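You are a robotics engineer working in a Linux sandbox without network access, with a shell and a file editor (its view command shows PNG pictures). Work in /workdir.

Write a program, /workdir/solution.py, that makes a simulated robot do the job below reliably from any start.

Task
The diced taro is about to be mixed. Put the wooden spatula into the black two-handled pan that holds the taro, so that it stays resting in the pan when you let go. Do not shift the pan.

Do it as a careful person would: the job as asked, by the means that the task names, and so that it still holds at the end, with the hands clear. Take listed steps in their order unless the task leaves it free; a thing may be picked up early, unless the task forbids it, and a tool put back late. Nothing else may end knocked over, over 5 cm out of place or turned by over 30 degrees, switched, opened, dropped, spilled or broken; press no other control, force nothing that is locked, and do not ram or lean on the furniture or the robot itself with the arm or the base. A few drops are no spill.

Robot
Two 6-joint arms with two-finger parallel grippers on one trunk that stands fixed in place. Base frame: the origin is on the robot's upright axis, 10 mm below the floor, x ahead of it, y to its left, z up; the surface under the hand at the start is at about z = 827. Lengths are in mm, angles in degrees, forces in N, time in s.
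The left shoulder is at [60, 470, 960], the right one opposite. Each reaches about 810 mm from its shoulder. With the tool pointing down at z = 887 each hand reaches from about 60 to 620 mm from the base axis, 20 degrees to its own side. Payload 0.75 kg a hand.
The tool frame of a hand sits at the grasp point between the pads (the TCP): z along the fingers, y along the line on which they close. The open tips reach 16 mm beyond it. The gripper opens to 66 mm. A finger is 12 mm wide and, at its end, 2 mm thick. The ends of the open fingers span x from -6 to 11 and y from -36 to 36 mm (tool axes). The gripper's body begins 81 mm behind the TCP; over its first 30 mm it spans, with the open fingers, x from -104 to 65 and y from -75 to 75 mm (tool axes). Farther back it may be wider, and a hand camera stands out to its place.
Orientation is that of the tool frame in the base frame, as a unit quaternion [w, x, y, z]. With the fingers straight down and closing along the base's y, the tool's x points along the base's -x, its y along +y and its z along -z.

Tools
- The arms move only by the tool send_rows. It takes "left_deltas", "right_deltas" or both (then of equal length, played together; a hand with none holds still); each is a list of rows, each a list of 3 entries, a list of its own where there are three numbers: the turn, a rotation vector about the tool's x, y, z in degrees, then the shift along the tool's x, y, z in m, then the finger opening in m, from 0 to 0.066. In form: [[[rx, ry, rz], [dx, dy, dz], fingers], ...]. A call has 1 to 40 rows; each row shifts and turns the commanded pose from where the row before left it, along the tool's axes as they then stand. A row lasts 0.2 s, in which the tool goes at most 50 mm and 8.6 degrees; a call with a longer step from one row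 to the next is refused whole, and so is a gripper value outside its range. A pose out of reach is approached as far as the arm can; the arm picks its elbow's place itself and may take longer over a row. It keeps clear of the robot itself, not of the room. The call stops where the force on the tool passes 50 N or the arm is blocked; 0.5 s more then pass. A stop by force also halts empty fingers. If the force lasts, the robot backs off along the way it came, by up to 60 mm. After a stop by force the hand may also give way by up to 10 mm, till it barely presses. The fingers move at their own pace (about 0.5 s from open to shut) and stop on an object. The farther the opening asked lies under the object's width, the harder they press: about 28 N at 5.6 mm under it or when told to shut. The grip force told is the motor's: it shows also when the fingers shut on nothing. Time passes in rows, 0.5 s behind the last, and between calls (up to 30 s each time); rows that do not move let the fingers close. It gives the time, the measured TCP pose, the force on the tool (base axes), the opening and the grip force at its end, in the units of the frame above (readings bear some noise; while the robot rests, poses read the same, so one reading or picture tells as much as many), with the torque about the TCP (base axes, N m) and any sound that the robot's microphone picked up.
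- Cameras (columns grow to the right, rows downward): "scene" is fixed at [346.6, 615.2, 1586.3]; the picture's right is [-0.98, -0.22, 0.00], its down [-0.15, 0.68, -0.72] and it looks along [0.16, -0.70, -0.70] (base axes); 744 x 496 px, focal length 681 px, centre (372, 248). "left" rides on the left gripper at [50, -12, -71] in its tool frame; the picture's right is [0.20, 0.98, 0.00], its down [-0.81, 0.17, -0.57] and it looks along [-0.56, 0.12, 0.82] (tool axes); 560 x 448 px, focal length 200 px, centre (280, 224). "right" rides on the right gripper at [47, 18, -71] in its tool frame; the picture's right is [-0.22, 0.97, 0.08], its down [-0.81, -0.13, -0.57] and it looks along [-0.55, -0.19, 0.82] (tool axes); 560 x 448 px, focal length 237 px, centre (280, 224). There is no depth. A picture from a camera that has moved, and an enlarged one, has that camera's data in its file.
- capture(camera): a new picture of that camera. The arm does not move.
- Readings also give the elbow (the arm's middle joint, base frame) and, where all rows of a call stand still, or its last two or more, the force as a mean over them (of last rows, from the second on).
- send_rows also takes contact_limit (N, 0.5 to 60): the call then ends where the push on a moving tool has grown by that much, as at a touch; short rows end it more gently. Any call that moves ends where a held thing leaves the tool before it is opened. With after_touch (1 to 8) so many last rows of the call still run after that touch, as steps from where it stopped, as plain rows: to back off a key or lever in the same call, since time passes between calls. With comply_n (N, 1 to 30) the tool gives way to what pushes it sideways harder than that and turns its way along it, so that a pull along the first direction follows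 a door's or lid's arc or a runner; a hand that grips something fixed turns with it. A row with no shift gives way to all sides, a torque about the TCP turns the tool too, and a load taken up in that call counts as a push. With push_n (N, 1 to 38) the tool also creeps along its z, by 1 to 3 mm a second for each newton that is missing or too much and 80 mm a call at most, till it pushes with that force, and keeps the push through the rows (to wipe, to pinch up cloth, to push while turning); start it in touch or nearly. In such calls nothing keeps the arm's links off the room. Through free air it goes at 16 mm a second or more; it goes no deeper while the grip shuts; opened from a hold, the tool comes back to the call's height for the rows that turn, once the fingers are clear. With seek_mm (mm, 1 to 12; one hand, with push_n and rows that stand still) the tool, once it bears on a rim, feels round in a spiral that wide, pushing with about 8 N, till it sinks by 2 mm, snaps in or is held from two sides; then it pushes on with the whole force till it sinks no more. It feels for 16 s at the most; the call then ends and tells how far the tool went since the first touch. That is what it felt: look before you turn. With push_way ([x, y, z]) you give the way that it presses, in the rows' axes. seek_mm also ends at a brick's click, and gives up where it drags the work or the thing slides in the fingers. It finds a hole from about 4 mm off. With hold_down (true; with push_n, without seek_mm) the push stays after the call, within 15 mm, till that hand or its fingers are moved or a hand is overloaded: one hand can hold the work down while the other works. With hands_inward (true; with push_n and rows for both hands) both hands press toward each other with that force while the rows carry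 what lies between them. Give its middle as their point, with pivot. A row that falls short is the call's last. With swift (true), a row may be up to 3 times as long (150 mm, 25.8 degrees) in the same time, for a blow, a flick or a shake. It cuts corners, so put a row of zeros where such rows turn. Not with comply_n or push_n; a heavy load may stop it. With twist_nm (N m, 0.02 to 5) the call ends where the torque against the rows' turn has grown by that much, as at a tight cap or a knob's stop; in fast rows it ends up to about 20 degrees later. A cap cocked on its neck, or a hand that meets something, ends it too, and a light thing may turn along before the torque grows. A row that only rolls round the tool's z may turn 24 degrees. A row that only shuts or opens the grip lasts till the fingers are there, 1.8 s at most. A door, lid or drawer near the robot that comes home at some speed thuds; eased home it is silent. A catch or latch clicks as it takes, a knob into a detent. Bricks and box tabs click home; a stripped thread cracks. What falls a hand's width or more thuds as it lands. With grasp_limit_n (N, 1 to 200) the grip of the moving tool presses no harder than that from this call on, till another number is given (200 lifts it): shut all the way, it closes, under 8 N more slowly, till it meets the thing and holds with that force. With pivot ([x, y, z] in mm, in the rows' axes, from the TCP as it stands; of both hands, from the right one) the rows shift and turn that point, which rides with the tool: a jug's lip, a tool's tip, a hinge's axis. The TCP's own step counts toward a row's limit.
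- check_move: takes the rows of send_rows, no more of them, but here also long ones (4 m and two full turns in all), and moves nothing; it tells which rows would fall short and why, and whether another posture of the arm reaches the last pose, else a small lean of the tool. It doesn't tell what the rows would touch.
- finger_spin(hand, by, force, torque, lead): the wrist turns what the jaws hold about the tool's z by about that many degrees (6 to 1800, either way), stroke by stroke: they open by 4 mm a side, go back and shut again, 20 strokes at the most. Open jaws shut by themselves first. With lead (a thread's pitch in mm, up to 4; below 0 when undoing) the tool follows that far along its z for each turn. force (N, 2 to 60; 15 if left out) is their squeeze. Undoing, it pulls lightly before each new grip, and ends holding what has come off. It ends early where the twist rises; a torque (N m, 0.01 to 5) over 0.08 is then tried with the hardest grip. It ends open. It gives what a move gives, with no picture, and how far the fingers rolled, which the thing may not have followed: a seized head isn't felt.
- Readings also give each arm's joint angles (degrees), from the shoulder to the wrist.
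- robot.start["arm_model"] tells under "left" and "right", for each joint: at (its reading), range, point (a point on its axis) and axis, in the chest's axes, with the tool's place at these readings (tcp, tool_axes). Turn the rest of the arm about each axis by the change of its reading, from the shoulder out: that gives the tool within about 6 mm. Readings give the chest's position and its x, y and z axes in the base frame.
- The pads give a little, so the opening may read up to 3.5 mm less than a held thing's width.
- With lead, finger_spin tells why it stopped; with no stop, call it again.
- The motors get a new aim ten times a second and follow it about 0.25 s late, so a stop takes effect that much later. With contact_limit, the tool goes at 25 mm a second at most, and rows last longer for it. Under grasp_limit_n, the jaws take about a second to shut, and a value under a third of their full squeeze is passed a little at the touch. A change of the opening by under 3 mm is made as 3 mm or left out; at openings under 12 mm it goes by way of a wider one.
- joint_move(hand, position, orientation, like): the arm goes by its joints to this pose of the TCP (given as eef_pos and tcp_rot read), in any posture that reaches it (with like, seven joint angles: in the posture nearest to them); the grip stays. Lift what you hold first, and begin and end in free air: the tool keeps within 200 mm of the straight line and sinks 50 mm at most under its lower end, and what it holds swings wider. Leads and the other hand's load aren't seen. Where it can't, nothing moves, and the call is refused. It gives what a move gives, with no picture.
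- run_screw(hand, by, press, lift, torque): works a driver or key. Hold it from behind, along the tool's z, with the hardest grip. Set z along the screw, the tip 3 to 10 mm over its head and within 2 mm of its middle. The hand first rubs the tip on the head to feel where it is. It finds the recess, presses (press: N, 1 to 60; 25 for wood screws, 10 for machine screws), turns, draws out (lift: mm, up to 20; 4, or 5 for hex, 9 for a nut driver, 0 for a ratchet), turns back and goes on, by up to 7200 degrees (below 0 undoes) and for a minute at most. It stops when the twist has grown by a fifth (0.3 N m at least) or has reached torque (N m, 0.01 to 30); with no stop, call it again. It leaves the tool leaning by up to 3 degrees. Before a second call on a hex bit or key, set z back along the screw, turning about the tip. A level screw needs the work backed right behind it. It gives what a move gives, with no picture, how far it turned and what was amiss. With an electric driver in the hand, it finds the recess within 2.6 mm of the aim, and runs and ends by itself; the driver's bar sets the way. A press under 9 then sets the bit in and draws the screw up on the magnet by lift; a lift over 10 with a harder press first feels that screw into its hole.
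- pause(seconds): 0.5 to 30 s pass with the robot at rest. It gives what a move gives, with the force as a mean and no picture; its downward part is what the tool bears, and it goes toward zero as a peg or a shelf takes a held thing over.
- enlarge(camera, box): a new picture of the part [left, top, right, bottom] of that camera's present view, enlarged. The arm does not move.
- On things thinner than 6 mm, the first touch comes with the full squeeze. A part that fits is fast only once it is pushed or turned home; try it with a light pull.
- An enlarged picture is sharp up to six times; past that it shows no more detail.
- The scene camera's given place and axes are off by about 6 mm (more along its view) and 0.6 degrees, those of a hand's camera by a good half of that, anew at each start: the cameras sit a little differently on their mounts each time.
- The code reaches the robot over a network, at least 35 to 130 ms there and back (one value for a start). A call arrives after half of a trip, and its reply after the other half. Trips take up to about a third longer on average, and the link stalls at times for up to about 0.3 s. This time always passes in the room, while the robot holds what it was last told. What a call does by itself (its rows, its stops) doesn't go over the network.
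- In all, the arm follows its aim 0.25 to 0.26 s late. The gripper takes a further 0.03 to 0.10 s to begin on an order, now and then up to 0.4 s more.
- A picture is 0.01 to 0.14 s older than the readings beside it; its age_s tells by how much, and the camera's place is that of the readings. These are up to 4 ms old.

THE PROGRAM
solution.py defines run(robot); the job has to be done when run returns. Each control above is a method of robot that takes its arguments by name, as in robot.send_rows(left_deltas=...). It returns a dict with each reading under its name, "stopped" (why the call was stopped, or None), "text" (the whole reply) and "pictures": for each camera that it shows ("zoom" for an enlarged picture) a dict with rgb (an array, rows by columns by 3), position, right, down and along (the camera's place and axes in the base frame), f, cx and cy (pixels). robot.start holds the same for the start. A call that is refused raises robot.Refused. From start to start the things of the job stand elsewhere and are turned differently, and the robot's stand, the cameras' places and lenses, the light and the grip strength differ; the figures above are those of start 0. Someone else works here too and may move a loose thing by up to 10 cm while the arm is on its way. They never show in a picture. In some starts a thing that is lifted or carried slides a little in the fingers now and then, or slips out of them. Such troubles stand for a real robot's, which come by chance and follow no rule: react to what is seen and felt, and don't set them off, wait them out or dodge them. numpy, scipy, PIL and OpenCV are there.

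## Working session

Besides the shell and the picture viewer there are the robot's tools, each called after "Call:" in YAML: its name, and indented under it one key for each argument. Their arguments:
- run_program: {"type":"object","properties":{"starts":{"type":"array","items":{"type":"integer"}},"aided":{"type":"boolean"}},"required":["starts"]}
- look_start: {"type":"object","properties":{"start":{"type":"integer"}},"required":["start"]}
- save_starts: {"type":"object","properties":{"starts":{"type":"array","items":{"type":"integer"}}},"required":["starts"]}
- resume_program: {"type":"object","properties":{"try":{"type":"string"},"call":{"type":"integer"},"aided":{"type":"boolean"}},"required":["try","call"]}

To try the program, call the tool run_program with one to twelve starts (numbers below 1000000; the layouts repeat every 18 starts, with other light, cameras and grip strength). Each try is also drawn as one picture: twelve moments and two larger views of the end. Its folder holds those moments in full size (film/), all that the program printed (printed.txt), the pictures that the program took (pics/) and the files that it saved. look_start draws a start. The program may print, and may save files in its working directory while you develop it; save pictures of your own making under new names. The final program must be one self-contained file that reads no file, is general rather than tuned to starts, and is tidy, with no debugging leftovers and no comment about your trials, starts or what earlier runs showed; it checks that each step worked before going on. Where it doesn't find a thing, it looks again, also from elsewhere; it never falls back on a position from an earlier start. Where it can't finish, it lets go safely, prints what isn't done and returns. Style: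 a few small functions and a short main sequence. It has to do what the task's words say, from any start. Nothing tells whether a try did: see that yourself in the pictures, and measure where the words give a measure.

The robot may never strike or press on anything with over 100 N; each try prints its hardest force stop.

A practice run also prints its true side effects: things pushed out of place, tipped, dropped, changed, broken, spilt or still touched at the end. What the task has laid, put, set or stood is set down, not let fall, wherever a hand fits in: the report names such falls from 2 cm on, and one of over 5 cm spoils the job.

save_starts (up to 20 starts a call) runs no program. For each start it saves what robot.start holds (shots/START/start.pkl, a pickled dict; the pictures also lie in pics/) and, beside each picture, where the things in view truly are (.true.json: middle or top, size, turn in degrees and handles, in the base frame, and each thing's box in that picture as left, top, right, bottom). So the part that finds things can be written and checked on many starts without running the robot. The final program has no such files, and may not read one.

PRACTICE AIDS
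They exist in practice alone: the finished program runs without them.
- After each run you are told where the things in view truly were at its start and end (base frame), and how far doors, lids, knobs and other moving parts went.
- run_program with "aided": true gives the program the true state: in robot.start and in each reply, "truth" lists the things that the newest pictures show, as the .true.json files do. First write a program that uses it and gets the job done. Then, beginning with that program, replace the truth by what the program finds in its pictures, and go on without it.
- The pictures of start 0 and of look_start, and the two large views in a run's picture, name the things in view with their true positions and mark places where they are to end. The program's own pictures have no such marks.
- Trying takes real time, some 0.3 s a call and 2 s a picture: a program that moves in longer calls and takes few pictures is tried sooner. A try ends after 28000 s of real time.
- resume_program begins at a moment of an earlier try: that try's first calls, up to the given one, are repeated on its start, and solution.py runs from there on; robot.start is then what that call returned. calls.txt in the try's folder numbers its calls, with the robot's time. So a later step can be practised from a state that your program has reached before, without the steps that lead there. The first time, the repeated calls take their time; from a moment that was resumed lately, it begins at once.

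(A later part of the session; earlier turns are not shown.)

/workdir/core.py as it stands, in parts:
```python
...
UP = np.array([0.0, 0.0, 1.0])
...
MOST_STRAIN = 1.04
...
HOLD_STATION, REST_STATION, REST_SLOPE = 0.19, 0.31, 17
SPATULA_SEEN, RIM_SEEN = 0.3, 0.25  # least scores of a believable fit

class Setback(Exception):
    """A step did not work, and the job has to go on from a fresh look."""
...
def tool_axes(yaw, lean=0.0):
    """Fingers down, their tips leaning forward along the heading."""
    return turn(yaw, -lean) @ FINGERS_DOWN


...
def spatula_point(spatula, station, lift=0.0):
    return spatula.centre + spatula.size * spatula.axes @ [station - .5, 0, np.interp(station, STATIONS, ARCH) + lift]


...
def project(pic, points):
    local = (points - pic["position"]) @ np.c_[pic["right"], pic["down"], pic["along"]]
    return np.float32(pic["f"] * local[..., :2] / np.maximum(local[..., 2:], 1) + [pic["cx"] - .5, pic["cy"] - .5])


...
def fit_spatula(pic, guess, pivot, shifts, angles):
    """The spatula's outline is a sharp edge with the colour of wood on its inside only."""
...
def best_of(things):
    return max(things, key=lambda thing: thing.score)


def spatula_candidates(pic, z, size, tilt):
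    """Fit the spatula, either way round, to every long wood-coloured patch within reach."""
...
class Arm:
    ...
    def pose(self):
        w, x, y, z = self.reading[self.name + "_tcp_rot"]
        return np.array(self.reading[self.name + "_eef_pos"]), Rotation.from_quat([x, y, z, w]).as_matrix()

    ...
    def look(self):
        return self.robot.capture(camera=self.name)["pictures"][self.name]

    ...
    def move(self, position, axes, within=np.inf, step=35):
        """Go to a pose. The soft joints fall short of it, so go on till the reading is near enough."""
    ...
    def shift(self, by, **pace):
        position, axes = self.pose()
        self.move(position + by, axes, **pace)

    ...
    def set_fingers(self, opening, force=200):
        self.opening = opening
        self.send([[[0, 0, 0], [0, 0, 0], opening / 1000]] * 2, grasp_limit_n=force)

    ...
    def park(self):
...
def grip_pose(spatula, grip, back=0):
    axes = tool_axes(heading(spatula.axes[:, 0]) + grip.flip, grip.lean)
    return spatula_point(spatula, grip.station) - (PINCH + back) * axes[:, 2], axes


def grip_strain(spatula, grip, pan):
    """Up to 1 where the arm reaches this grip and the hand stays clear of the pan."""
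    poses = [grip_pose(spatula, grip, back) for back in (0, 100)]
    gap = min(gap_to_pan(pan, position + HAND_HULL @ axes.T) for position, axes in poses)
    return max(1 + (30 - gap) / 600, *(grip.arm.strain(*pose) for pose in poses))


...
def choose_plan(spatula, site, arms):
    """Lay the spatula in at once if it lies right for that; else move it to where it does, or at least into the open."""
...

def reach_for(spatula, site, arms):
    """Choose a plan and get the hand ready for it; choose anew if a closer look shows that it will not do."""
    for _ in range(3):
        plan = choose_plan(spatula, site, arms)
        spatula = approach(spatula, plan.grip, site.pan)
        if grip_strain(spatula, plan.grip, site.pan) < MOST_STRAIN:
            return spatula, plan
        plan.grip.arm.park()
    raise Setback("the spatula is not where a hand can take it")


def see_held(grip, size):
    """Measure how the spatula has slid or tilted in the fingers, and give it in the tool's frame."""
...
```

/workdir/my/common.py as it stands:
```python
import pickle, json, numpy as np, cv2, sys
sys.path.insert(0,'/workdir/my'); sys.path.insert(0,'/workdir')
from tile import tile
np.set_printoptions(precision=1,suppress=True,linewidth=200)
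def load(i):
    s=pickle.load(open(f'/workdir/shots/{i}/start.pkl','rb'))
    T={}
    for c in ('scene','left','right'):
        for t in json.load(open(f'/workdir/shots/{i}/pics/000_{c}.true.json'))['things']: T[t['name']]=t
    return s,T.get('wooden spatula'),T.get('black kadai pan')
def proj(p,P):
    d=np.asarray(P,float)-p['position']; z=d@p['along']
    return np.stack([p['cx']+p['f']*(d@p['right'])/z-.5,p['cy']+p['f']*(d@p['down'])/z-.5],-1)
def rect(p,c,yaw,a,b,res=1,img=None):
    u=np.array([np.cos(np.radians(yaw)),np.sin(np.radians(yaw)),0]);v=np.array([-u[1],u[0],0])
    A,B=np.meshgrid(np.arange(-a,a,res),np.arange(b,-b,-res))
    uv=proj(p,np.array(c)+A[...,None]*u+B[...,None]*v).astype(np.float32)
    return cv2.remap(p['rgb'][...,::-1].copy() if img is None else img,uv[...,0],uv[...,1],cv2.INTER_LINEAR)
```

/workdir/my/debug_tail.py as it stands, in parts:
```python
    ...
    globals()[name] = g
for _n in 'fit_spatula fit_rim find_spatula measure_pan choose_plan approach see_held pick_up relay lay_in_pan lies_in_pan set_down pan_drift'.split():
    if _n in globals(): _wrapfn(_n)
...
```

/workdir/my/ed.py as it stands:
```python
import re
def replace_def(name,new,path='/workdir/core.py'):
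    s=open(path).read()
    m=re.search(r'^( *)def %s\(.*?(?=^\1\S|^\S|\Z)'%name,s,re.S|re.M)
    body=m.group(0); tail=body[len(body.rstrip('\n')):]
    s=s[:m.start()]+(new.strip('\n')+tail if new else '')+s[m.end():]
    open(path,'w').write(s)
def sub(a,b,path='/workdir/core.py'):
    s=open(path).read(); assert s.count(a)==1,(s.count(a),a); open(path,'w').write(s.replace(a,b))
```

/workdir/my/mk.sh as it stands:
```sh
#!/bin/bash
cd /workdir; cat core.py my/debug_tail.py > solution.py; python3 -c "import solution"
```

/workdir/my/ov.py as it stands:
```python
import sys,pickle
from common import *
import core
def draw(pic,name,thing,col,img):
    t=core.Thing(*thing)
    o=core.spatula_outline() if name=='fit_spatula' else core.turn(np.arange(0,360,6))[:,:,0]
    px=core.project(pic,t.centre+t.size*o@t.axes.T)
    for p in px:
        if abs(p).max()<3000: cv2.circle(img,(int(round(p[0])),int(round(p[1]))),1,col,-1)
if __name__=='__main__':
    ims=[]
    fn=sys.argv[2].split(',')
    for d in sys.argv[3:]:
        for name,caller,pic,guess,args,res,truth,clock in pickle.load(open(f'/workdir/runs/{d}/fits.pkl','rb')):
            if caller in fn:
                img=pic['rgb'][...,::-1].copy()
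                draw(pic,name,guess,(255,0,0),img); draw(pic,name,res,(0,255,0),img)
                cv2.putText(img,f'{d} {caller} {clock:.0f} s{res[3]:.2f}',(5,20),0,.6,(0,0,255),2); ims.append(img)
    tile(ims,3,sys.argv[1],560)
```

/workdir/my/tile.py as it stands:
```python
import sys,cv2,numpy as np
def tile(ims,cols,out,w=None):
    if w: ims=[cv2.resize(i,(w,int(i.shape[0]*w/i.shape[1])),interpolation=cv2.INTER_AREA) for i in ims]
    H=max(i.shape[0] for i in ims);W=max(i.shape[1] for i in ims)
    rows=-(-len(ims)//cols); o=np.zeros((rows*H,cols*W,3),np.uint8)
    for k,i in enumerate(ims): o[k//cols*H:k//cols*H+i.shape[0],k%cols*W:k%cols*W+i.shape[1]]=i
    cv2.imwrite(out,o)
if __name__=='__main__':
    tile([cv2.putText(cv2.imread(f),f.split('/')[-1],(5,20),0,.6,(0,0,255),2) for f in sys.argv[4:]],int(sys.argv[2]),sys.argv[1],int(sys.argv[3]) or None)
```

```bash
cd /workdir/my && cat > e7.py <<'E'
from ed import *
replace_def('approach','''
def survey(spatula, grip):
    """Look steeply down on the whole spatula: seen along its length, much of it may be lost in glare."""
    view = grip._replace(station=.75 if grip.flip else .25, lean=grip.lean / 2)
    grip.arm.move(*grip_pose(spatula, view, 220), within=30)
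    seen = list(spatula_candidates(grip.arm.look(), spatula.centre[2], spatula.size, 30))
    if not seen or best_of(seen).score < SPATULA_SEEN:
        raise Setback("the hand does not see the spatula")
    return best_of(seen)


def approach(spatula, grip):
    """Bring the open fingers just over the handle and give the spatula as seen from there, or None if it has moved."""
    for back in 120, 60, 35:
        grip.arm.move(*grip_pose(spatula, grip, back), within=8)
        pic, aim = grip.arm.look(), spatula_point(spatula, grip.station)
        spatula = fit_spatula(pic, spatula, aim, (50, 50, 25), (8, 6, 6))
        if spatula.score < SPATULA_GLIMPSED or np.linalg.norm(spatula_point(spatula, grip.station) - aim) > 10 + back / 4:
            return None
    return spatula
''')
replace_def('reach_for','''
def reach_for(spatula, site, arms):
    """Choose a plan and get the hand ready for it; choose anew if a closer look shows that it will not do."""
    for _ in range(3):
        plan = choose_plan(spatula, site, arms)
        spatula = survey(spatula, plan.grip)
        close_up = grip_strain(spatula, plan.grip, site.pan) < MOST_STRAIN and approach(spatula, plan.grip)
        if close_up:
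            return close_up, plan
        plan.grip.arm.park()
    raise Setback("the hand does not get to the spatula")
''')
sub('SPATULA_SEEN, RIM_SEEN = 0.3, 0.25  # least scores of a believable fit','SPATULA_SEEN, SPATULA_GLIMPSED, RIM_SEEN = 0.3, 0.12, 0.25  # least scores of a believable fit')
E
python3 e7.py && sed -i "s/choose_plan approach/choose_plan survey approach/" debug_tail.py && ./mk.sh
```

```text
(no output)
```

Call:
run_program:
  starts: [31,33,42,60]
  aided: true

```text
start 31: the program ran to its end; ended at 323 s after 293 calls; force stops 0; side effects: none; picture: runs/013_start31/film.png
truly, at the start (base frame, mm): wooden spatula middle [481.0, 30.0, 836.0], turned 94.0 degrees; black kadai pan middle [735.0, 161.0, 903.0], turned -96.0 degrees; front right burner knob middle [614.0, 266.0, 843.0], turned to 0.0 degrees (shut 0.0, open 180.0)
truly, at the end (base frame, mm): wooden spatula middle [695.0, 214.0, 922.0], turned -55.0 degrees; black kadai pan middle [735.0, 161.0, 903.0], turned -96.0 degrees
truly, parts that move: front right burner knob turns from 0 (shut) to 180 (open) degrees: 0 at the start, 0 to 0 on the way, 0 at the end; back right burner knob turns from 0 (shut) to 180 (open) degrees: 0 at the start, 0 to 0 on the way, 0 at the end; middle burner knob turns from 0 (shut) to 180 (open) degrees: 0 at the start, 0 to 0 on the way, 0 at the end; back left burner knob turns from 0 (shut) to 180 (open) degrees: 0 at the start, 0 to 0 on the way, 0 at the end; front left burner knob turns from 0 (shut) to 180 (open) degrees: 0 at the start, 0 to 0 on the way, 0 at the end; top drawer slides from 0 (shut) to 446 (open) mm: 0 at the start, 0 to 0 on the way, 0 at the end
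Setback: the spatula slipped out of the fingers
The spatula rests in the pan.

start 33: the program ran to its end; ended at 90 s after 90 calls; force stops 0; side effects: none; picture: runs/013_start33/film.png
truly, at the start (base frame, mm): wooden spatula middle [374.0, -3.0, 822.0], turned -102.0 degrees; black kadai pan middle [705.0, 184.0, 890.0], turned -88.0 degrees; front right burner knob middle [571.0, 272.0, 829.0], turned to 0.0 degrees (shut 0.0, open 180.0); back right burner knob middle [568.0, 352.0, 829.0], turned to 0.0 degrees (shut 0.0, open 180.0); steel cup of turmeric middle [602.0, -129.0, 831.0], turned -74.0 degrees
truly, at the end (base frame, mm): wooden spatula middle [665.0, 226.0, 907.0], turned -46.0 degrees; black kadai pan middle [705.0, 184.0, 890.0], turned -88.0 degrees
truly, parts that move: front right burner knob turns from 0 (shut) to 180 (open) degrees: 0 at the start, 0 to 0 on the way, 0 at the end; back right burner knob turns from 0 (shut) to 180 (open) degrees: 0 at the start, 0 to 0 on the way, 0 at the end; middle burner knob turns from 0 (shut) to 180 (open) degrees: 0 at the start, 0 to 0 on the way, 0 at the end; back left burner knob turns from 0 (shut) to 180 (open) degrees: 0 at the start, 0 to 0 on the way, 0 at the end; front left burner knob turns from 0 (shut) to 180 (open) degrees: 0 at the start, 0 to 0 on the way, 0 at the end; top drawer slides from 0 (shut) to 448 (open) mm: 0 at the start, 0 to 0 on the way, 0 at the end; second drawer slides from 0 (shut) to 448 (open) mm: 0 at the start, 0 to 0 on the way, 0 at the end; third drawer slides from 0 (shut) to 448 (open) mm: 0 at the start, 0 to 0 on the way, 0 at the end
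The spatula rests in the pan.

start 42: the program ran to its end; ended at 170 s after 160 calls; force stops 0; side effects: none; picture: runs/013_start42/film.png
truly, at the start (base frame, mm): wooden spatula middle [384.0, 79.0, 813.0], turned -120.0 degrees; black kadai pan middle [711.0, 177.0, 879.0], turned -96.0 degrees; steel cup of turmeric middle [573.0, -146.0, 822.0], turned -88.0 degrees
truly, at the end (base frame, mm): wooden spatula middle [664.0, 230.0, 899.0], turned -53.0 degrees; black kadai pan middle [711.0, 177.0, 879.0], turned -96.0 degrees
truly, parts that move: front right burner knob turns from 0 (shut) to 180 (open) degrees: 0 at the start, 0 to 0 on the way, 0 at the end; back right burner knob turns from 0 (shut) to 180 (open) degrees: 0 at the start, 0 to 0 on the way, 0 at the end; middle burner knob turns from 0 (shut) to 180 (open) degrees: 0 at the start, 0 to 0 on the way, 0 at the end; top drawer slides from 0 (shut) to 439 (open) mm: 0 at the start, 0 to 0 on the way, 0 at the end; second drawer slides from 0 (shut) to 439 (open) mm: 0 at the start, 0 to 0 on the way, 0 at the end; third drawer slides from 0 (shut) to 439 (open) mm: 0 at the start, 0 to 0 on the way, 0 at the end
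The spatula rests in the pan.

start 60: the program ran to its end; ended at 262 s after 251 calls; force stops 0; side effects: none; picture: runs/013_start60/film.png
truly, at the start (base frame, mm): wooden spatula middle [384.0, 79.0, 813.0], turned -120.0 degrees; black kadai pan middle [711.0, 177.0, 879.0], turned -96.0 degrees; front right burner knob middle [592.0, 280.0, 820.0], turned to 0.0 degrees (shut 0.0, open 180.0); back right burner knob middle [601.0, 358.0, 820.0], turned to 0.0 degrees (shut 0.0, open 180.0); steel cup of turmeric middle [573.0, -146.0, 822.0], turned -88.0 degrees; middle burner knob middle [609.0, 436.0, 820.0], turned to 0.0 degrees (shut 0.0, open 180.0)
truly, at the end (base frame, mm): wooden spatula middle [669.0, 224.0, 898.0], turned -50.0 degrees; black kadai pan middle [711.0, 177.0, 879.0], turned -96.0 degrees
truly, parts that move: front right burner knob turns from 0 (shut) to 180 (open) degrees: 0 at the start, 0 to 0 on the way, 0 at the end; back right burner knob turns from 0 (shut) to 180 (open) degrees: 0 at the start, 0 to 0 on the way, 0 at the end; middle burner knob turns from 0 (shut) to 180 (open) degrees: 0 at the start, 0 to 0 on the way, 0 at the end; back left burner knob turns from 0 (shut) to 180 (open) degrees: 0 at the start, 0 to 0 on the way, 0 at the end; front left burner knob turns from 0 (shut) to 180 (open) degrees: 0 at the start, 0 to 0 on the way, 0 at the end; top drawer slides from 0 (shut) to 439 (open) mm: 0 at the start, 0 to 0 on the way, 0 at the end; second drawer slides from 0 (shut) to 439 (open) mm: 0 at the start, 0 to 0 on the way, 0 at the end; third drawer slides from 0 (shut) to 439 (open) mm: 0 at the start, 0 to 0 on the way, 0 at the end
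Setback: the spatula slipped out of the fingers
Setback: the spatula slipped out of the fingers
The spatula rests in the pan.
```

```bash
cd /workdir && for d in 013_start60 010_start6 013_start42; do echo == $d; grep -n -B14 'pick_up\|RAISED the spatula slipped' runs/$d/log.txt | cut -c1-150 | awk '/pick_up|RAISED|w 2[0-9]\.|w 0.0|--/ {print} '; done; grep -v '   \. \|fit_rim\|lies_in_pan' runs/013_start33/log.txt | cut -c1-200; cd my; python3 ov.py a.png survey,approach,see_held 013_start33
```

```text
== 013_start60
52-  41.8    . l 2 [395.7 113.5 823.7] F [-4.6  5.8 -0.8] w 23.9 j [ 37  80   0  63 -75] S[380  81 813] y-119.0 t0 f805.0 P[711 177 879] y-96.0 t0  
53-  42.8    . l 2 [395.7 113.5 823.7] F [-3.9  5.   1. ] w 23.1 j [ 37  80   0  63 -75] S[380  81 813] y-119.0 t0 f805.0 P[711 177 879] y-96.0 t0  
54-  44.4    . l 5 [392.6 117.2 851.2] F [-1.8  3.  -9.2] w 23.1 j [ 35  78   0  69 -75] S[376  84 840] y-118.0 t2 f831.0 P[711 177 879] y-96.0 t0  
55:  44.4 pick_up -> None | S[376  84 840] y-118.0 t2 f831.0 P[711 177 879] y-96.0 t0 cpu0.1
--
152- 123.6    . l 2 [366.2 110.1 824.8] F [-1.5  0.6  0.7] w 21.3 j [ 23 113  54  23 -82] S[388  27 813] y-74.0 t0 f805.0 P[711 177 879] y-96.0 t0  
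153- 124.6    . l 2 [366.8 109.  825.6] F [ 1.1 -2.6  0.6] w 20.5 j [ 23 113  54  23 -83] S[388  26 814] y-74.0 t0 f805.0 P[711 177 879] y-96.0 t0  
154- 126.9    . l 5 [363.1 113.7 857.7] F [ 0.5 -0.2 -0.6] w 0.0 j [ 18 112  43  28 -70] S[383  31 813] y-75.0 t0 f805.0 P[711 177 879] y-96.0 t0 stop
155: 126.9 pick_up RAISED the spatula slipped out of the fingers
--
207- 167.4    . l 2 [362.  113.7 825. ] F [-4.7  1.1  0.1] w 21.3 j [ 22 114  56  23 -85] S[383  31 813] y-75.0 t0 f805.0 P[711 177 879] y-96.0 t0  
208- 168.4    . l 2 [362.2 114.  825. ] F [-7.   5.1  0.8] w 20.5 j [ 22 114  55  23 -85] S[383  31 813] y-75.0 t0 f805.0 P[711 177 879] y-96.0 t0  
209- 170.7    . l 5 [359.1 117.9 857.9] F [ 1.3  0.1 -0.9] w 0.0 j [ 18 113  43  28 -71] S[379  36 813] y-75.0 t0 f805.0 P[711 177 879] y-96.0 t0 stop
210: 170.7 pick_up RAISED the spatula slipped out of the fingers
--
262- 211.2    . l 2 [357.5 118.9 825.5] F [ 2.2 -1.4  0. ] w 21.3 j [ 22 116  56  23 -86] S[379  35 814] y-75.0 t0 f805.0 P[711 177 879] y-96.0 t0  
263- 212.2    . l 2 [357.8 118.7 825.7] F [-1.5  0.2 -0.1] w 20.8 j [ 22 116  56  23 -86] S[380  35 814] y-74.0 t0 f805.0 P[711 177 879] y-96.0 t0  
264- 213.8    . l 5 [354.5 122.6 857.3] F [ -3.3   1.  -10.3] w 20.8 j [ 17 115  45  28 -73] S[376  37 846] y-74.0 t1 f837.0 P[711 177 879] y-96.0 t0 
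265: 213.8 pick_up -> None | S[376  37 846] y-74.0 t1 f837.0 P[711 177 879] y-96.0 t0 cpu0.1
== 010_start6
53-  37.5    . l 2 [398.  114.7 822.8] F [-13.6  13.1   8.4] w 22.8 j [ 37  80   0  62 -75] S[380  79 813] y-118.0 t0 f805.0 P[711 177 879] y-96.0 t0 
54-  39.1    . l 5 [394.7 119.3 841.4] F [-1.8  0.9 -9.1] w 22.8 j [ 36  79   0  68 -75] S[377  84 831] y-118.0 t2 f820.0 P[711 177 879] y-96.0 t0  
55:  39.1 pick_up -> None | S[377  84 831] y-118.0 t2 f820.0 P[711 177 879] y-96.0 t0 cpu1.1
--
128-  95.3    . l 2 [370.5  95.9 824.7] F [-8.9  5.5  7.1] w 20.6 j [ 23 115  67  13 -84] S[410  19 813] y-62.0 t0 f805.0 P[711 177 879] y-96.0 t0  
129-  96.9    . l 5 [367.9 101.7 849.9] F [-1.1  1.6 -9.6] w 21.8 j [ 19 114  44  17 -60] S[405  22 829] y-63.0 t7 f804.0 P[711 177 879] y-96.0 t0  
130:  96.9 pick_up -> None | S[405  22 829] y-63.0 t7 f804.0 P[711 177 879] y-96.0 t0 cpu0.9
131-  98.2    . l 5 [367.7 101.5 858.4] F [-6.   4.3  1.5] w 0.0 j [ 18 114  41  18 -57] S[405  23 813] y-63.0 t0 f805.0 P[711 177 879] y-96.0 t0 stop
132:  98.2 lay_in_pan RAISED the spatula slipped out of the fingers
--
184- 134.1    . l 2 [365.4  96.3 825.4] F [-3.8  1.   7. ] w 20.6 j [ 23 116  72  13 -88] S[403  21 813] y-62.0 t0 f805.0 P[711 177 879] y-96.0 t0  
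185- 135.7    . l 5 [361.6 104.4 847.2] F [-2.6  0.7 -9.1] w 20.6 j [ 19 116  47  16 -63] S[400  25 838] y-63.0 t1 f829.0 P[711 177 879] y-96.0 t0  
186: 135.7 pick_up -> None | S[400  25 838] y-63.0 t1 f829.0 P[711 177 879] y-96.0 t0 cpu1.0
== 013_start42
63-  50.1    . l 2 [402.3 118.  823.7] F [-2.1  4.   0. ] w 23.3 j [ 37  80   0  63 -77] S[383  79 813] y-119.0 t0 f805.0 P[711 177 879] y-96.0 t0  
64-  51.1    . l 2 [402.2 118.  823.7] F [-2.4  4.6 -0.2] w 22.8 j [ 37  80   0  63 -77] S[383  79 813] y-119.0 t0 f805.0 P[711 177 879] y-96.0 t0  
65-  52.7    . l 5 [397.4 121.7 852.3] F [-2.3  2.5 -9.3] w 22.8 j [ 34  78   0  69 -76] S[377  83 841] y-119.0 t2 f831.0 P[711 177 879] y-96.0 t0  
66:  52.7 pick_up -> None | S[377  83 841] y-119.0 t2 f831.0 P[711 177 879] y-96.0 t0 cpu0.1
--
160- 130.6    . l 2 [360.6 117.1 822.9] F [ 3.  -3.8  1.8] w 21.6 j [ 21 117  43  15 -60] S[404  29 813] y-62.0 t0 f805.0 P[711 177 879] y-96.0 t0  
161- 131.6    . l 2 [360.8 118.5 822.2] F [ 0.3 -2.3  1. ] w 20.9 j [ 21 117  42  15 -58] S[404  30 813] y-62.0 t0 f805.0 P[711 177 879] y-96.0 t0  
162- 133.2    . l 5 [355.5 124.  851. ] F [ -2.6   1.8 -10.2] w 20.9 j [ 16 116  29  21 -45] S[397  34 842] y-63.0 t1 f833.0 P[711 177 879] y-96.0 t0 
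163: 133.2 pick_up -> None | S[397  34 842] y-63.0 t1 f833.0 P[711 177 879] y-96.0 t0 cpu0.1
  10.3 measure_pan -> (<[714.5 188.1 917. ] ypr[175.   0.   0.] L121 s0.00>, left, -45.00, rv[0.1 1.3 0. ], pic) | S[374  -3 822] y-102.0 t0 f814.0 P[705 184 890] y-88.0 t0 cpu2.2
  14.6    fit_spatula <[428.2   7.3 901.9] ypr[-108.1    9.4    1.5] L287 s0.76>
  14.6    fit_spatula <[467.9 146.5 907.9] ypr[68.4 -5.8 -2. ] L287 s0.25>
  14.6    fit_spatula <[378.3  -6.4 839. ] ypr[-102.1    1.1   -0.7] L284 s0.75>
  14.6    fit_spatula <[363.2  33.7 801.4] ypr[68.   1.9  1.3] L284 s0.24>
  14.6 find_spatula -> <[358.4 -13.6 818.5] ypr[-100.9    0.     0. ] L284 s0.75> | S[374  -3 822] y-102.0 t0 f814.0 P[705 184 890] y-88.0 t0 cpu0.2
  14.6 choose_plan -> ((left, 0.19, 31, 0), None, None) | S[374  -3 822] y-102.0 t0 f814.0 P[705 184 890] y-88.0 t0 cpu0.0
  17.8    fit_spatula <[379.7   7.2 830. ] ypr[-99.5  14.1  -1.4] L284 s0.45>
  17.8    fit_spatula <[390.9  47.4 838.8] ypr[ 69.9 -10.2   0.8] L284 s0.21>
  17.8 survey -> <[379.7   7.2 830. ] ypr[-99.5  14.1  -1.4] L284 s0.45> | S[374  -3 822] y-102.0 t0 f814.0 P[705 184 890] y-88.0 t0 cpu0.2
  19.3    fit_spatula <[382.5   5.8 811.8] ypr[-100.1   11.7   -3.1] L284 s0.34>
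  21.3    fit_spatula <[383.2  -1.4 808.3] ypr[-99.9   8.6  -3.6] L284 s0.29>
  22.4    fit_spatula <[384.8  -1.2 812.1] ypr[-98.8   7.3  -4. ] L284 s0.25>
  22.4 approach -> <[384.8  -1.2 812.1] ypr[-98.8   7.3  -4. ] L284 s0.25> | S[374  -3 822] y-102.0 t0 f814.0 P[705 184 890] y-88.0 t0 cpu0.3
  44.1 pick_up -> None | S[378  -3 850] y-100.0 t1 f841.0 P[705 184 890] y-88.0 t0 cpu0.1
  45.6    fit_spatula <[ 385.3   -0.8 1007.2] ypr[-99.2   0.4  -1.8] L284 s0.24>
  45.6 see_held -> <[-77.    4.3  53.1] ypr[-179.4  -30.3  179.6] L284 s0.00> | S[ 378   -4 1006] y-100.0 t2 f996.0 P[705 184 890] y-88.0 t0 cpu0.1
  49.1    fit_spatula <[ 678.   240.4 1006.5] ypr[-43.9   3.4  -1. ] L284 s0.42>
  49.1 see_held -> <[-74.1   7.7  61.7] ypr[179.5 -33.4 179.7] L284 s0.00> | S[ 673  233 1010] y-45.0 t2 f997.0 P[705 184 890] y-88.0 t0 cpu0.1
  50.8    fit_spatula <[666.2 234.1 959.2] ypr[-45.9  17.8  -1.3] L284 s0.53>
  50.8 see_held -> <[-77.3   6.6  61.7] ypr[-179.7  -33.   179.5] L284 s0.00> | S[659 228 962] y-47.0 t17 f912.0 P[705 184 890] y-88.0 t0 cpu0.1
  51.9    fit_spatula <[663.6 237.4 947.5] ypr[-45.6  18.7  -1.4] L284 s0.51>
  51.9 see_held -> <[-74.8   6.3  58.7] ypr[-179.8  -33.2  179.3] L284 s0.00> | S[660 229 948] y-47.0 t17 f897.0 P[705 184 890] y-88.0 t0 cpu0.1
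  75.4 lay_in_pan -> None | S[665 226 907] y-46.0 t14 f864.0 P[705 184 890] y-88.0 t0 cpu0.9
  85.5 measure_pan -> (<[713.9 188.2 918.3] ypr[175.   0.   0.] L121 s0.00>, left, -45.00, rv[0.1 1.4 0. ], pic) | S[665 226 907] y-46.0 t14 f864.0 P[705 184 890] y-88.0 t0 cpu2.3
  89.8    fit_spatula <[573.9 286.7 880.1] ypr[145.3  30.   -3.8] L287 s0.28>
  89.8    fit_spatula <[659.9 222.6 916.3] ypr[-44.3   9.8   1.2] L287 s0.68>
```

View /workdir/my/a.png

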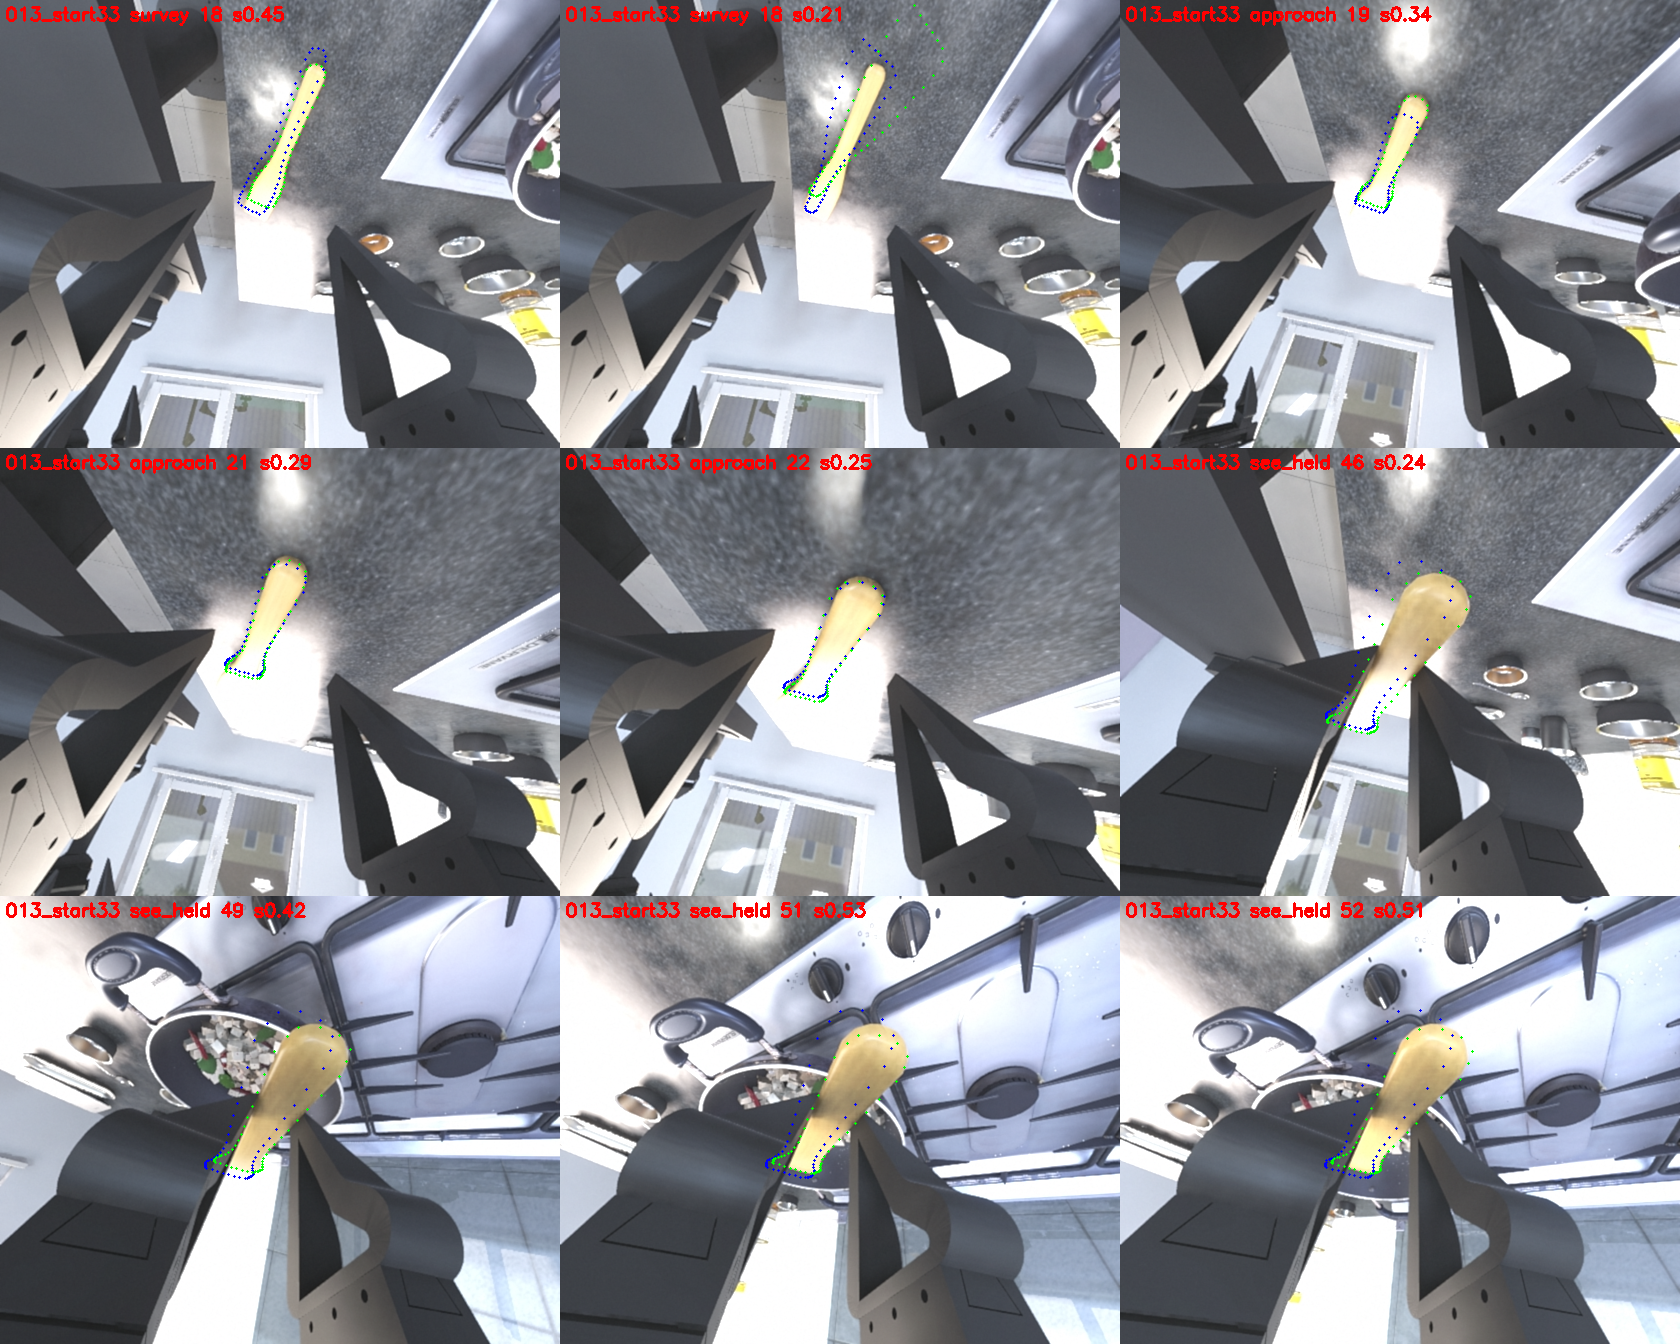

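```bash
cd /workdir && grep -n 'choose_plan\|approach' runs/013_start60/log.txt | cut -c1-200; awk 'NR>=108 && NR<=128' runs/013_start60/calls.txt | cut -c1-200; sed -n '135,155p' runs/013_start60/log.txt | cut -c1-140; python3 -c "
import json
for i in (60,24,42,0,33):
  for t in json.load(open(f'shots/{i}/pics/000_scene.true.json'))['things']:
    if 'spatula' in t['name']: print(i,t)
"
```

```text
21:  15.2 choose_plan -> ((left, 0.38, 0, 0), <[390.1  33.7 813.1] ypr[-77.   0.   0.] L276 s0.00>, 85) | S[384  79 813] y-120.0 t0 f805.0 P[711 177 879] y-96.0 t0 cpu0.5
32:  23.4 approach -> <[381.5  83.1 808. ] ypr[-122.3   -0.9   -1.5] L276 s0.58> | S[384  79 813] y-120.0 t0 f805.0 P[711 177 879] y-96.0 t0 cpu0.3
117:  94.9 choose_plan -> ((left, 0.19, 34, 0), None, None) | S[387  26 813] y-74.0 t0 f805.0 P[711 177 879] y-96.0 t0 cpu0.0
130: 103.0 approach -> <[384.   24.1 814.5] ypr[-77.2  -0.2  -2.8] L276 s0.65> | S[387  26 813] y-74.0 t0 f805.0 P[711 177 879] y-96.0 t0 cpu0.3
176: 142.2 choose_plan -> ((left, 0.19, 34, 0), None, None) | S[383  31 813] y-75.0 t0 f805.0 P[711 177 879] y-96.0 t0 cpu0.0
188: 149.4 approach -> <[380.   27.6 814.7] ypr[-77.8  -0.5  -2.2] L277 s0.65> | S[383  31 813] y-75.0 t0 f805.0 P[711 177 879] y-96.0 t0 cpu0.3
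231: 186.1 choose_plan -> ((left, 0.19, 34, 0), None, None) | S[379  36 813] y-75.0 t0 f805.0 P[711 177 879] y-96.0 t0 cpu0.0
243: 193.3 approach -> <[376.8  33.  814.1] ypr[-77.9  -0.2  -1.8] L276 s0.68> | S[379  36 813] y-75.0 t0 f805.0 P[711 177 879] y-96.0 t0 cpu0.3
108 110.0 s send_rows
109 110.8 s send_rows
110 111.6 s send_rows
111 112.3 s send_rows
112 113.1 s send_rows
113 113.9 s send_rows
114 114.7 s send_rows
115 115.5 s send_rows
116 116.3 s send_rows
117 117.1 s send_rows
118 117.9 s send_rows
119 118.7 s send_rows
120 119.5 s send_rows
121 120.3 s send_rows
122 123.6 s send_rows
123 124.6 s send_rows
124 126.9 s send_rows
125 128.9 s send_rows
126 131.1 s send_rows
127 131.2 s capture
128 135.7 s send_rows
 107.6    . l 1 [366.6 111.3 837.9] F [-8.4  8.9  4.5] w 52.0 j [ 21 113  51  24 -79] S[387  26 813] y-74.0 t0 f805.0 P[711 177 879] y-96.0 
 108.4    . l 1 [367.1 110.7 836.6] F [-5.1  6.7  5.4] w 52.0 j [ 21 113  52  24 -80] S[387  26 813] y-74.0 t0 f805.0 P[711 177 879] y-96.0 
 109.2    . l 1 [367.2 110.4 834.4] F [-4.8  6.1  4.7] w 52.0 j [ 22 113  53  24 -81] S[387  26 813] y-74.0 t0 f805.0 P[711 177 879] y-96.0 
 110.0    . l 1 [367.5 110.3 832.9] F [-5.1  4.7  4.1] w 52.0 j [ 22 113  53  23 -81] S[387  26 813] y-74.0 t0 f805.0 P[711 177 879] y-96.0 
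 110.8    . l 1 [367.5 110.2 830.7] F [-5.2  5.7  4.6] w 52.0 j [ 22 113  54  23 -82] S[387  26 813] y-74.0 t0 f805.0 P[711 177 879] y-96.0 
 111.6    . l 1 [368.1 109.4 830.3] F [-1.9  2.4  4.9] w 52.0 j [ 22 113  54  23 -83] S[387  26 813] y-74.0 t0 f805.0 P[711 177 879] y-96.0 
 112.3    . l 1 [368.  109.6 827.4] F [-4.   3.7  5.9] w 52.0 j [ 23 113  55  23 -83] S[387  26 813] y-74.0 t0 f805.0 P[711 177 879] y-96.0 
 113.1    . l 1 [368.1 109.3 825.3] F [-3.8  4.3  6.9] w 52.0 j [ 23 113  55  23 -84] S[387  26 813] y-74.0 t0 f805.0 P[711 177 879] y-96.0 
 113.9    . l 1 [368.4 109.  825.4] F [-4.9  6.9 10.5] w 52.0 j [ 23 113  56  23 -85] S[387  26 813] y-74.0 t0 f805.0 P[711 177 879] y-96.0 
 114.7    . l 1 [368.5 108.8 825.6] F [-4.7  9.7 14.5] w 52.3 j [ 23 113  56  23 -86] S[387  26 813] y-74.0 t0 f805.0 P[711 177 879] y-96.0 
 115.5    . l 1 [368.8 108.7 825.9] F [-3.9 10.1 17.3] w 52.5 j [ 23 113  57  23 -86] S[387  26 813] y-74.0 t0 f805.0 P[711 177 879] y-96.0 
 116.3    . l 1 [368.8 108.8 825.7] F [-5.3  9.6 13.6] w 52.3 j [ 23 113  57  23 -86] S[387  26 813] y-74.0 t0 f805.0 P[711 177 879] y-96.0 
 117.1    . l 1 [368.7 109.1 825.5] F [-4.4  8.4 10.3] w 52.3 j [ 23 113  57  23 -85] S[387  26 813] y-74.0 t0 f805.0 P[711 177 879] y-96.0 
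 117.9    . l 1 [368.4 109.3 825.2] F [-3.3  4.4  5.4] w 52.0 j [ 23 113  56  23 -84] S[387  26 813] y-74.0 t0 f805.0 P[711 177 879] y-96.0 
 118.7    . l 1 [368.3 109.4 825.1] F [-3.1  2.8  3.2] w 52.0 j [ 23 113  55  23 -83] S[387  26 813] y-74.0 t0 f805.0 P[711 177 879] y-96.0 
 119.5    . l 1 [368.2 109.5 825. ] F [-2.2  1.1  0.8] w 51.7 j [ 23 113  55  23 -82] S[387  26 813] y-74.0 t0 f805.0 P[711 177 879] y-96.0 
 120.3    . l 1 [368.2 109.6 825. ] F [-0.4 -0.6 -0.9] w 51.7 j [ 23 113  55  23 -82] S[387  26 813] y-74.0 t0 f805.0 P[711 177 879] y-96.0 
 123.6    . l 2 [366.2 110.1 824.8] F [-1.5  0.6  0.7] w 21.3 j [ 23 113  54  23 -82] S[388  27 813] y-74.0 t0 f805.0 P[711 177 879] y-96.0 
 124.6    . l 2 [366.8 109.  825.6] F [ 1.1 -2.6  0.6] w 20.5 j [ 23 113  54  23 -83] S[388  26 814] y-74.0 t0 f805.0 P[711 177 879] y-96.0 
 126.9    . l 5 [363.1 113.7 857.7] F [ 0.5 -0.2 -0.6] w 0.0 j [ 18 112  43  28 -70] S[383  31 813] y-75.0 t0 f805.0 P[711 177 879] y-96.0 t
 126.9 pick_up RAISED the spatula slipped out of the fingers
60 {'name': 'wooden spatula', 'centre': [384.0, 79.0, 813.0], 'size': [282.0, 57.0, 16.0], 'yaw': -120.0, 'tilt': 0, 'foot_top_z': [805.0, 821.0], 'handles': [[414.0, 133.0, 815.0]], 'box': [343, 200, 446, 295]}
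24 {'name': 'wooden spatula', 'centre': [384.0, 79.0, 813.0], 'size': [282.0, 57.0, 16.0], 'yaw': -120.0, 'tilt': 0, 'foot_top_z': [805.0, 821.0], 'handles': [[414.0, 133.0, 815.0]], 'box': [349, 201, 443, 309]}
42 {'name': 'wooden spatula', 'centre': [384.0, 79.0, 813.0], 'size': [282.0, 57.0, 16.0], 'yaw': -120.0, 'tilt': 0, 'foot_top_z': [805.0, 821.0], 'handles': [[414.0, 133.0, 815.0]], 'box': [455, 232, 493, 372]}
0 {'name': 'wooden spatula', 'centre': [409.0, -100.0, 835.0], 'size': [285.0, 57.0, 16.0], 'yaw': 93.0, 'tilt': 0, 'foot_top_z': [826.0, 843.0], 'handles': [[413.0, -163.0, 837.0]], 'box': [403, 216, 448, 357]}
33 {'name': 'wooden spatula', 'centre': [374.0, -3.0, 822.0], 'size': [288.0, 58.0, 17.0], 'yaw': -102.0, 'tilt': 0, 'foot_top_z': [814.0, 831.0], 'handles': [[387.0, 59.0, 825.0]], 'box': [275, 191, 396, 241]}
```

```bash
cd /workdir && cat core.py > solution.py && cat >> solution.py <<'E'


def run(robot):
    L, R = Arm(robot, "left"), Arm(robot, "right")
    L.opening = 0
    def show(tag, r):
        s = [t for t in r.get("truth") or [] if "spatula" in t["name"]]
        print(tag, r["clock"], r["left_eef_pos"], r["left_ft_force"], "gap", r["left_grip_width"], "gf", r["left_grasp_force"], s and (s[0]["centre"], s[0]["tilt"], s[0]["foot_top_z"], s[0]["handles"]))
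    p = L.pose()[0]
    R.move(p + [0, -330, 130], tool_axes(90, 40), within=10)
    def snap():
        for cam, h in (("right", 30), ("scene", 30), ("left", 100)):
            pic = robot.capture(camera=cam)["pictures"][cam]
            u, v = project(pic, L.pose()[0] + 11 * L.pose()[1][:, 2])
            robot.enlarge(camera=cam, box=[int(u - h), int(v - h), int(u + h), int(v + h)])
    show("gentle", R.reading); snap()
    L.set_fingers(0); show("full", L.reading); snap()
    try:
        for i in range(14):
            L.shift(6 * UP); show("up", L.reading)
        snap()
        L.shift(100 * UP); show("up", L.reading)
    except Setback as e:
        print(e); show("end", L.reading)
E
```

```text
(no output)
```

Call:
resume_program:
  try: "013_start60"
  call: 122
  aided: true

```text
start 60: the program ran to its end; ended at 135 s after 20 calls; force stops 0; side effects: the hand isn't clear of spatula; picture: runs/014_start60/film.png
truly, at the start (base frame, mm): wooden spatula middle [384.0, 79.0, 813.0], turned -120.0 degrees; black kadai pan middle [711.0, 177.0, 879.0], turned -96.0 degrees; front right burner knob middle [592.0, 280.0, 820.0], turned to 0.0 degrees (shut 0.0, open 180.0); back right burner knob middle [601.0, 358.0, 820.0], turned to 0.0 degrees (shut 0.0, open 180.0); steel cup of turmeric middle [573.0, -146.0, 822.0], turned -88.0 degrees; middle burner knob middle [609.0, 436.0, 820.0], turned to 0.0 degrees (shut 0.0, open 180.0)
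truly, at the end (base frame, mm): wooden spatula middle [382.0, 32.0, 813.0], turned -74.0 degrees; black kadai pan middle [711.0, 177.0, 879.0], turned -96.0 degrees; steel cup of turmeric middle [573.0, -146.0, 822.0], turned -88.0 degrees; front right burner knob middle [592.0, 280.0, 820.0], turned to 0.0 degrees (shut 0.0, open 180.0); steel spoon rest middle [594.0, -343.0, 813.0], turned -4.0 degrees; teaspoon middle [614.0, -270.0, 812.0], turned 1.0 degrees; back right burner knob middle [601.0, 358.0, 820.0], turned to 0.0 degrees (shut 0.0, open 180.0); steel cup of salt middle [697.0, -109.0, 822.0], turned -155.0 degrees; kitchen scale tare button middle [511.0, -565.0, 823.0], slid to -0.0 (shut 0.0, open 2.0); kitchen scale middle [593.0, -519.0, 813.0], turned -93.0 degrees; middle burner knob middle [609.0, 436.0, 820.0], turned to 0.0 degrees (shut 0.0, open 180.0)
truly, parts that move: front right burner knob turns from 0 (shut) to 180 (open) degrees: 0 at the start, 0 to 0 on the way, 0 at the end; back right burner knob turns from 0 (shut) to 180 (open) degrees: 0 at the start, 0 to 0 on the way, 0 at the end; middle burner knob turns from 0 (shut) to 180 (open) degrees: 0 at the start, 0 to 0 on the way, 0 at the end; back left burner knob turns from 0 (shut) to 180 (open) degrees: 0 at the start, 0 to 0 on the way, 0 at the end; front left burner knob turns from 0 (shut) to 180 (open) degrees: 0 at the start, 0 to 0 on the way, 0 at the end; top drawer slides from 0 (shut) to 439 (open) mm: 0 at the start, 0 to 0 on the way, 0 at the end; second drawer slides from 0 (shut) to 439 (open) mm: 0 at the start, 0 to 0 on the way, 0 at the end; third drawer slides from 0 (shut) to 439 (open) mm: 0 at the start, 0 to 0 on the way, 0 at the end
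gentle 126.2 [366.2, 110.2, 824.7] [-1.4, 1.4, 0.4] gap 21.3 gf 7.0 ([388.0, 27.0, 813.0], 0, [805.0, 821.0], [[371.0, 87.0, 815.0]])
full 128.3 [366.4, 108.8, 825.6] [0.4, -2.4, -0.4] gap 20.5 gf 27.6 ([388.0, 26.0, 814.0], 0, [805.0, 823.0], [[371.0, 86.0, 816.0]])
up 129.6 [365.7, 110.1, 824.8] [2.4, -4.1, -6.4] gap 20.5 gf 27.0 ([388.0, 27.0, 813.0], 0, [805.0, 821.0], [[371.0, 87.0, 815.0]])
up 130.4 [364.4, 111.8, 825.6] [-0.2, -1.2, -8.2] gap 20.5 gf 27.0 ([386.0, 29.0, 814.0], 1, [805.0, 823.0], [[369.0, 89.0, 817.0]])
up 131.2 [362.8, 112.8, 828.8] [-1.4, -1.3, -9.1] gap 20.5 gf 27.0 ([384.0, 29.0, 817.0], 1, [807.0, 826.0], [[368.0, 90.0, 820.0]])
up 132.0 [362.4, 113.8, 835.1] [-3.0, 0.3, -9.9] gap 20.5 gf 27.3 ([384.0, 30.0, 823.0], 1, [813.0, 833.0], [[367.0, 90.0, 826.0]])
up 132.8 [362.3, 113.9, 840.9] [-3.3, 0.4, -10.5] gap 20.5 gf 27.1 ([384.0, 30.0, 829.0], 1, [820.0, 839.0], [[367.0, 90.0, 832.0]])
the spatula slipped out of the fingers
end 134.5 [363.3, 113.5, 849.3] [-0.7, 0.8, -0.8] gap 0.0 gf 21.8 ([382.0, 32.0, 813.0], 0, [805.0, 821.0], [[365.0, 92.0, 815.0]])
```

```bash
cd /workdir/my && ls ../runs/014_start60/pics/*.png && python3 -c "
from common import *
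import glob
ims=[cv2.resize(cv2.imread(f),(560,560)) for f in sorted(glob.glob('/workdir/runs/014_start60/pics/*zoom*.png'))]
tile(ims,3,'a.png',560)"
```

```text
../runs/014_start60/pics/145_right.png
../runs/014_start60/pics/146_zoom.png
../runs/014_start60/pics/147_scene.png
../runs/014_start60/pics/148_zoom.png
../runs/014_start60/pics/149_left.png
../runs/014_start60/pics/150_zoom.png
../runs/014_start60/pics/152_right.png
../runs/014_start60/pics/153_zoom.png
../runs/014_start60/pics/154_scene.png
../runs/014_start60/pics/155_zoom.png
../runs/014_start60/pics/156_left.png
../runs/014_start60/pics/157_zoom.png
```

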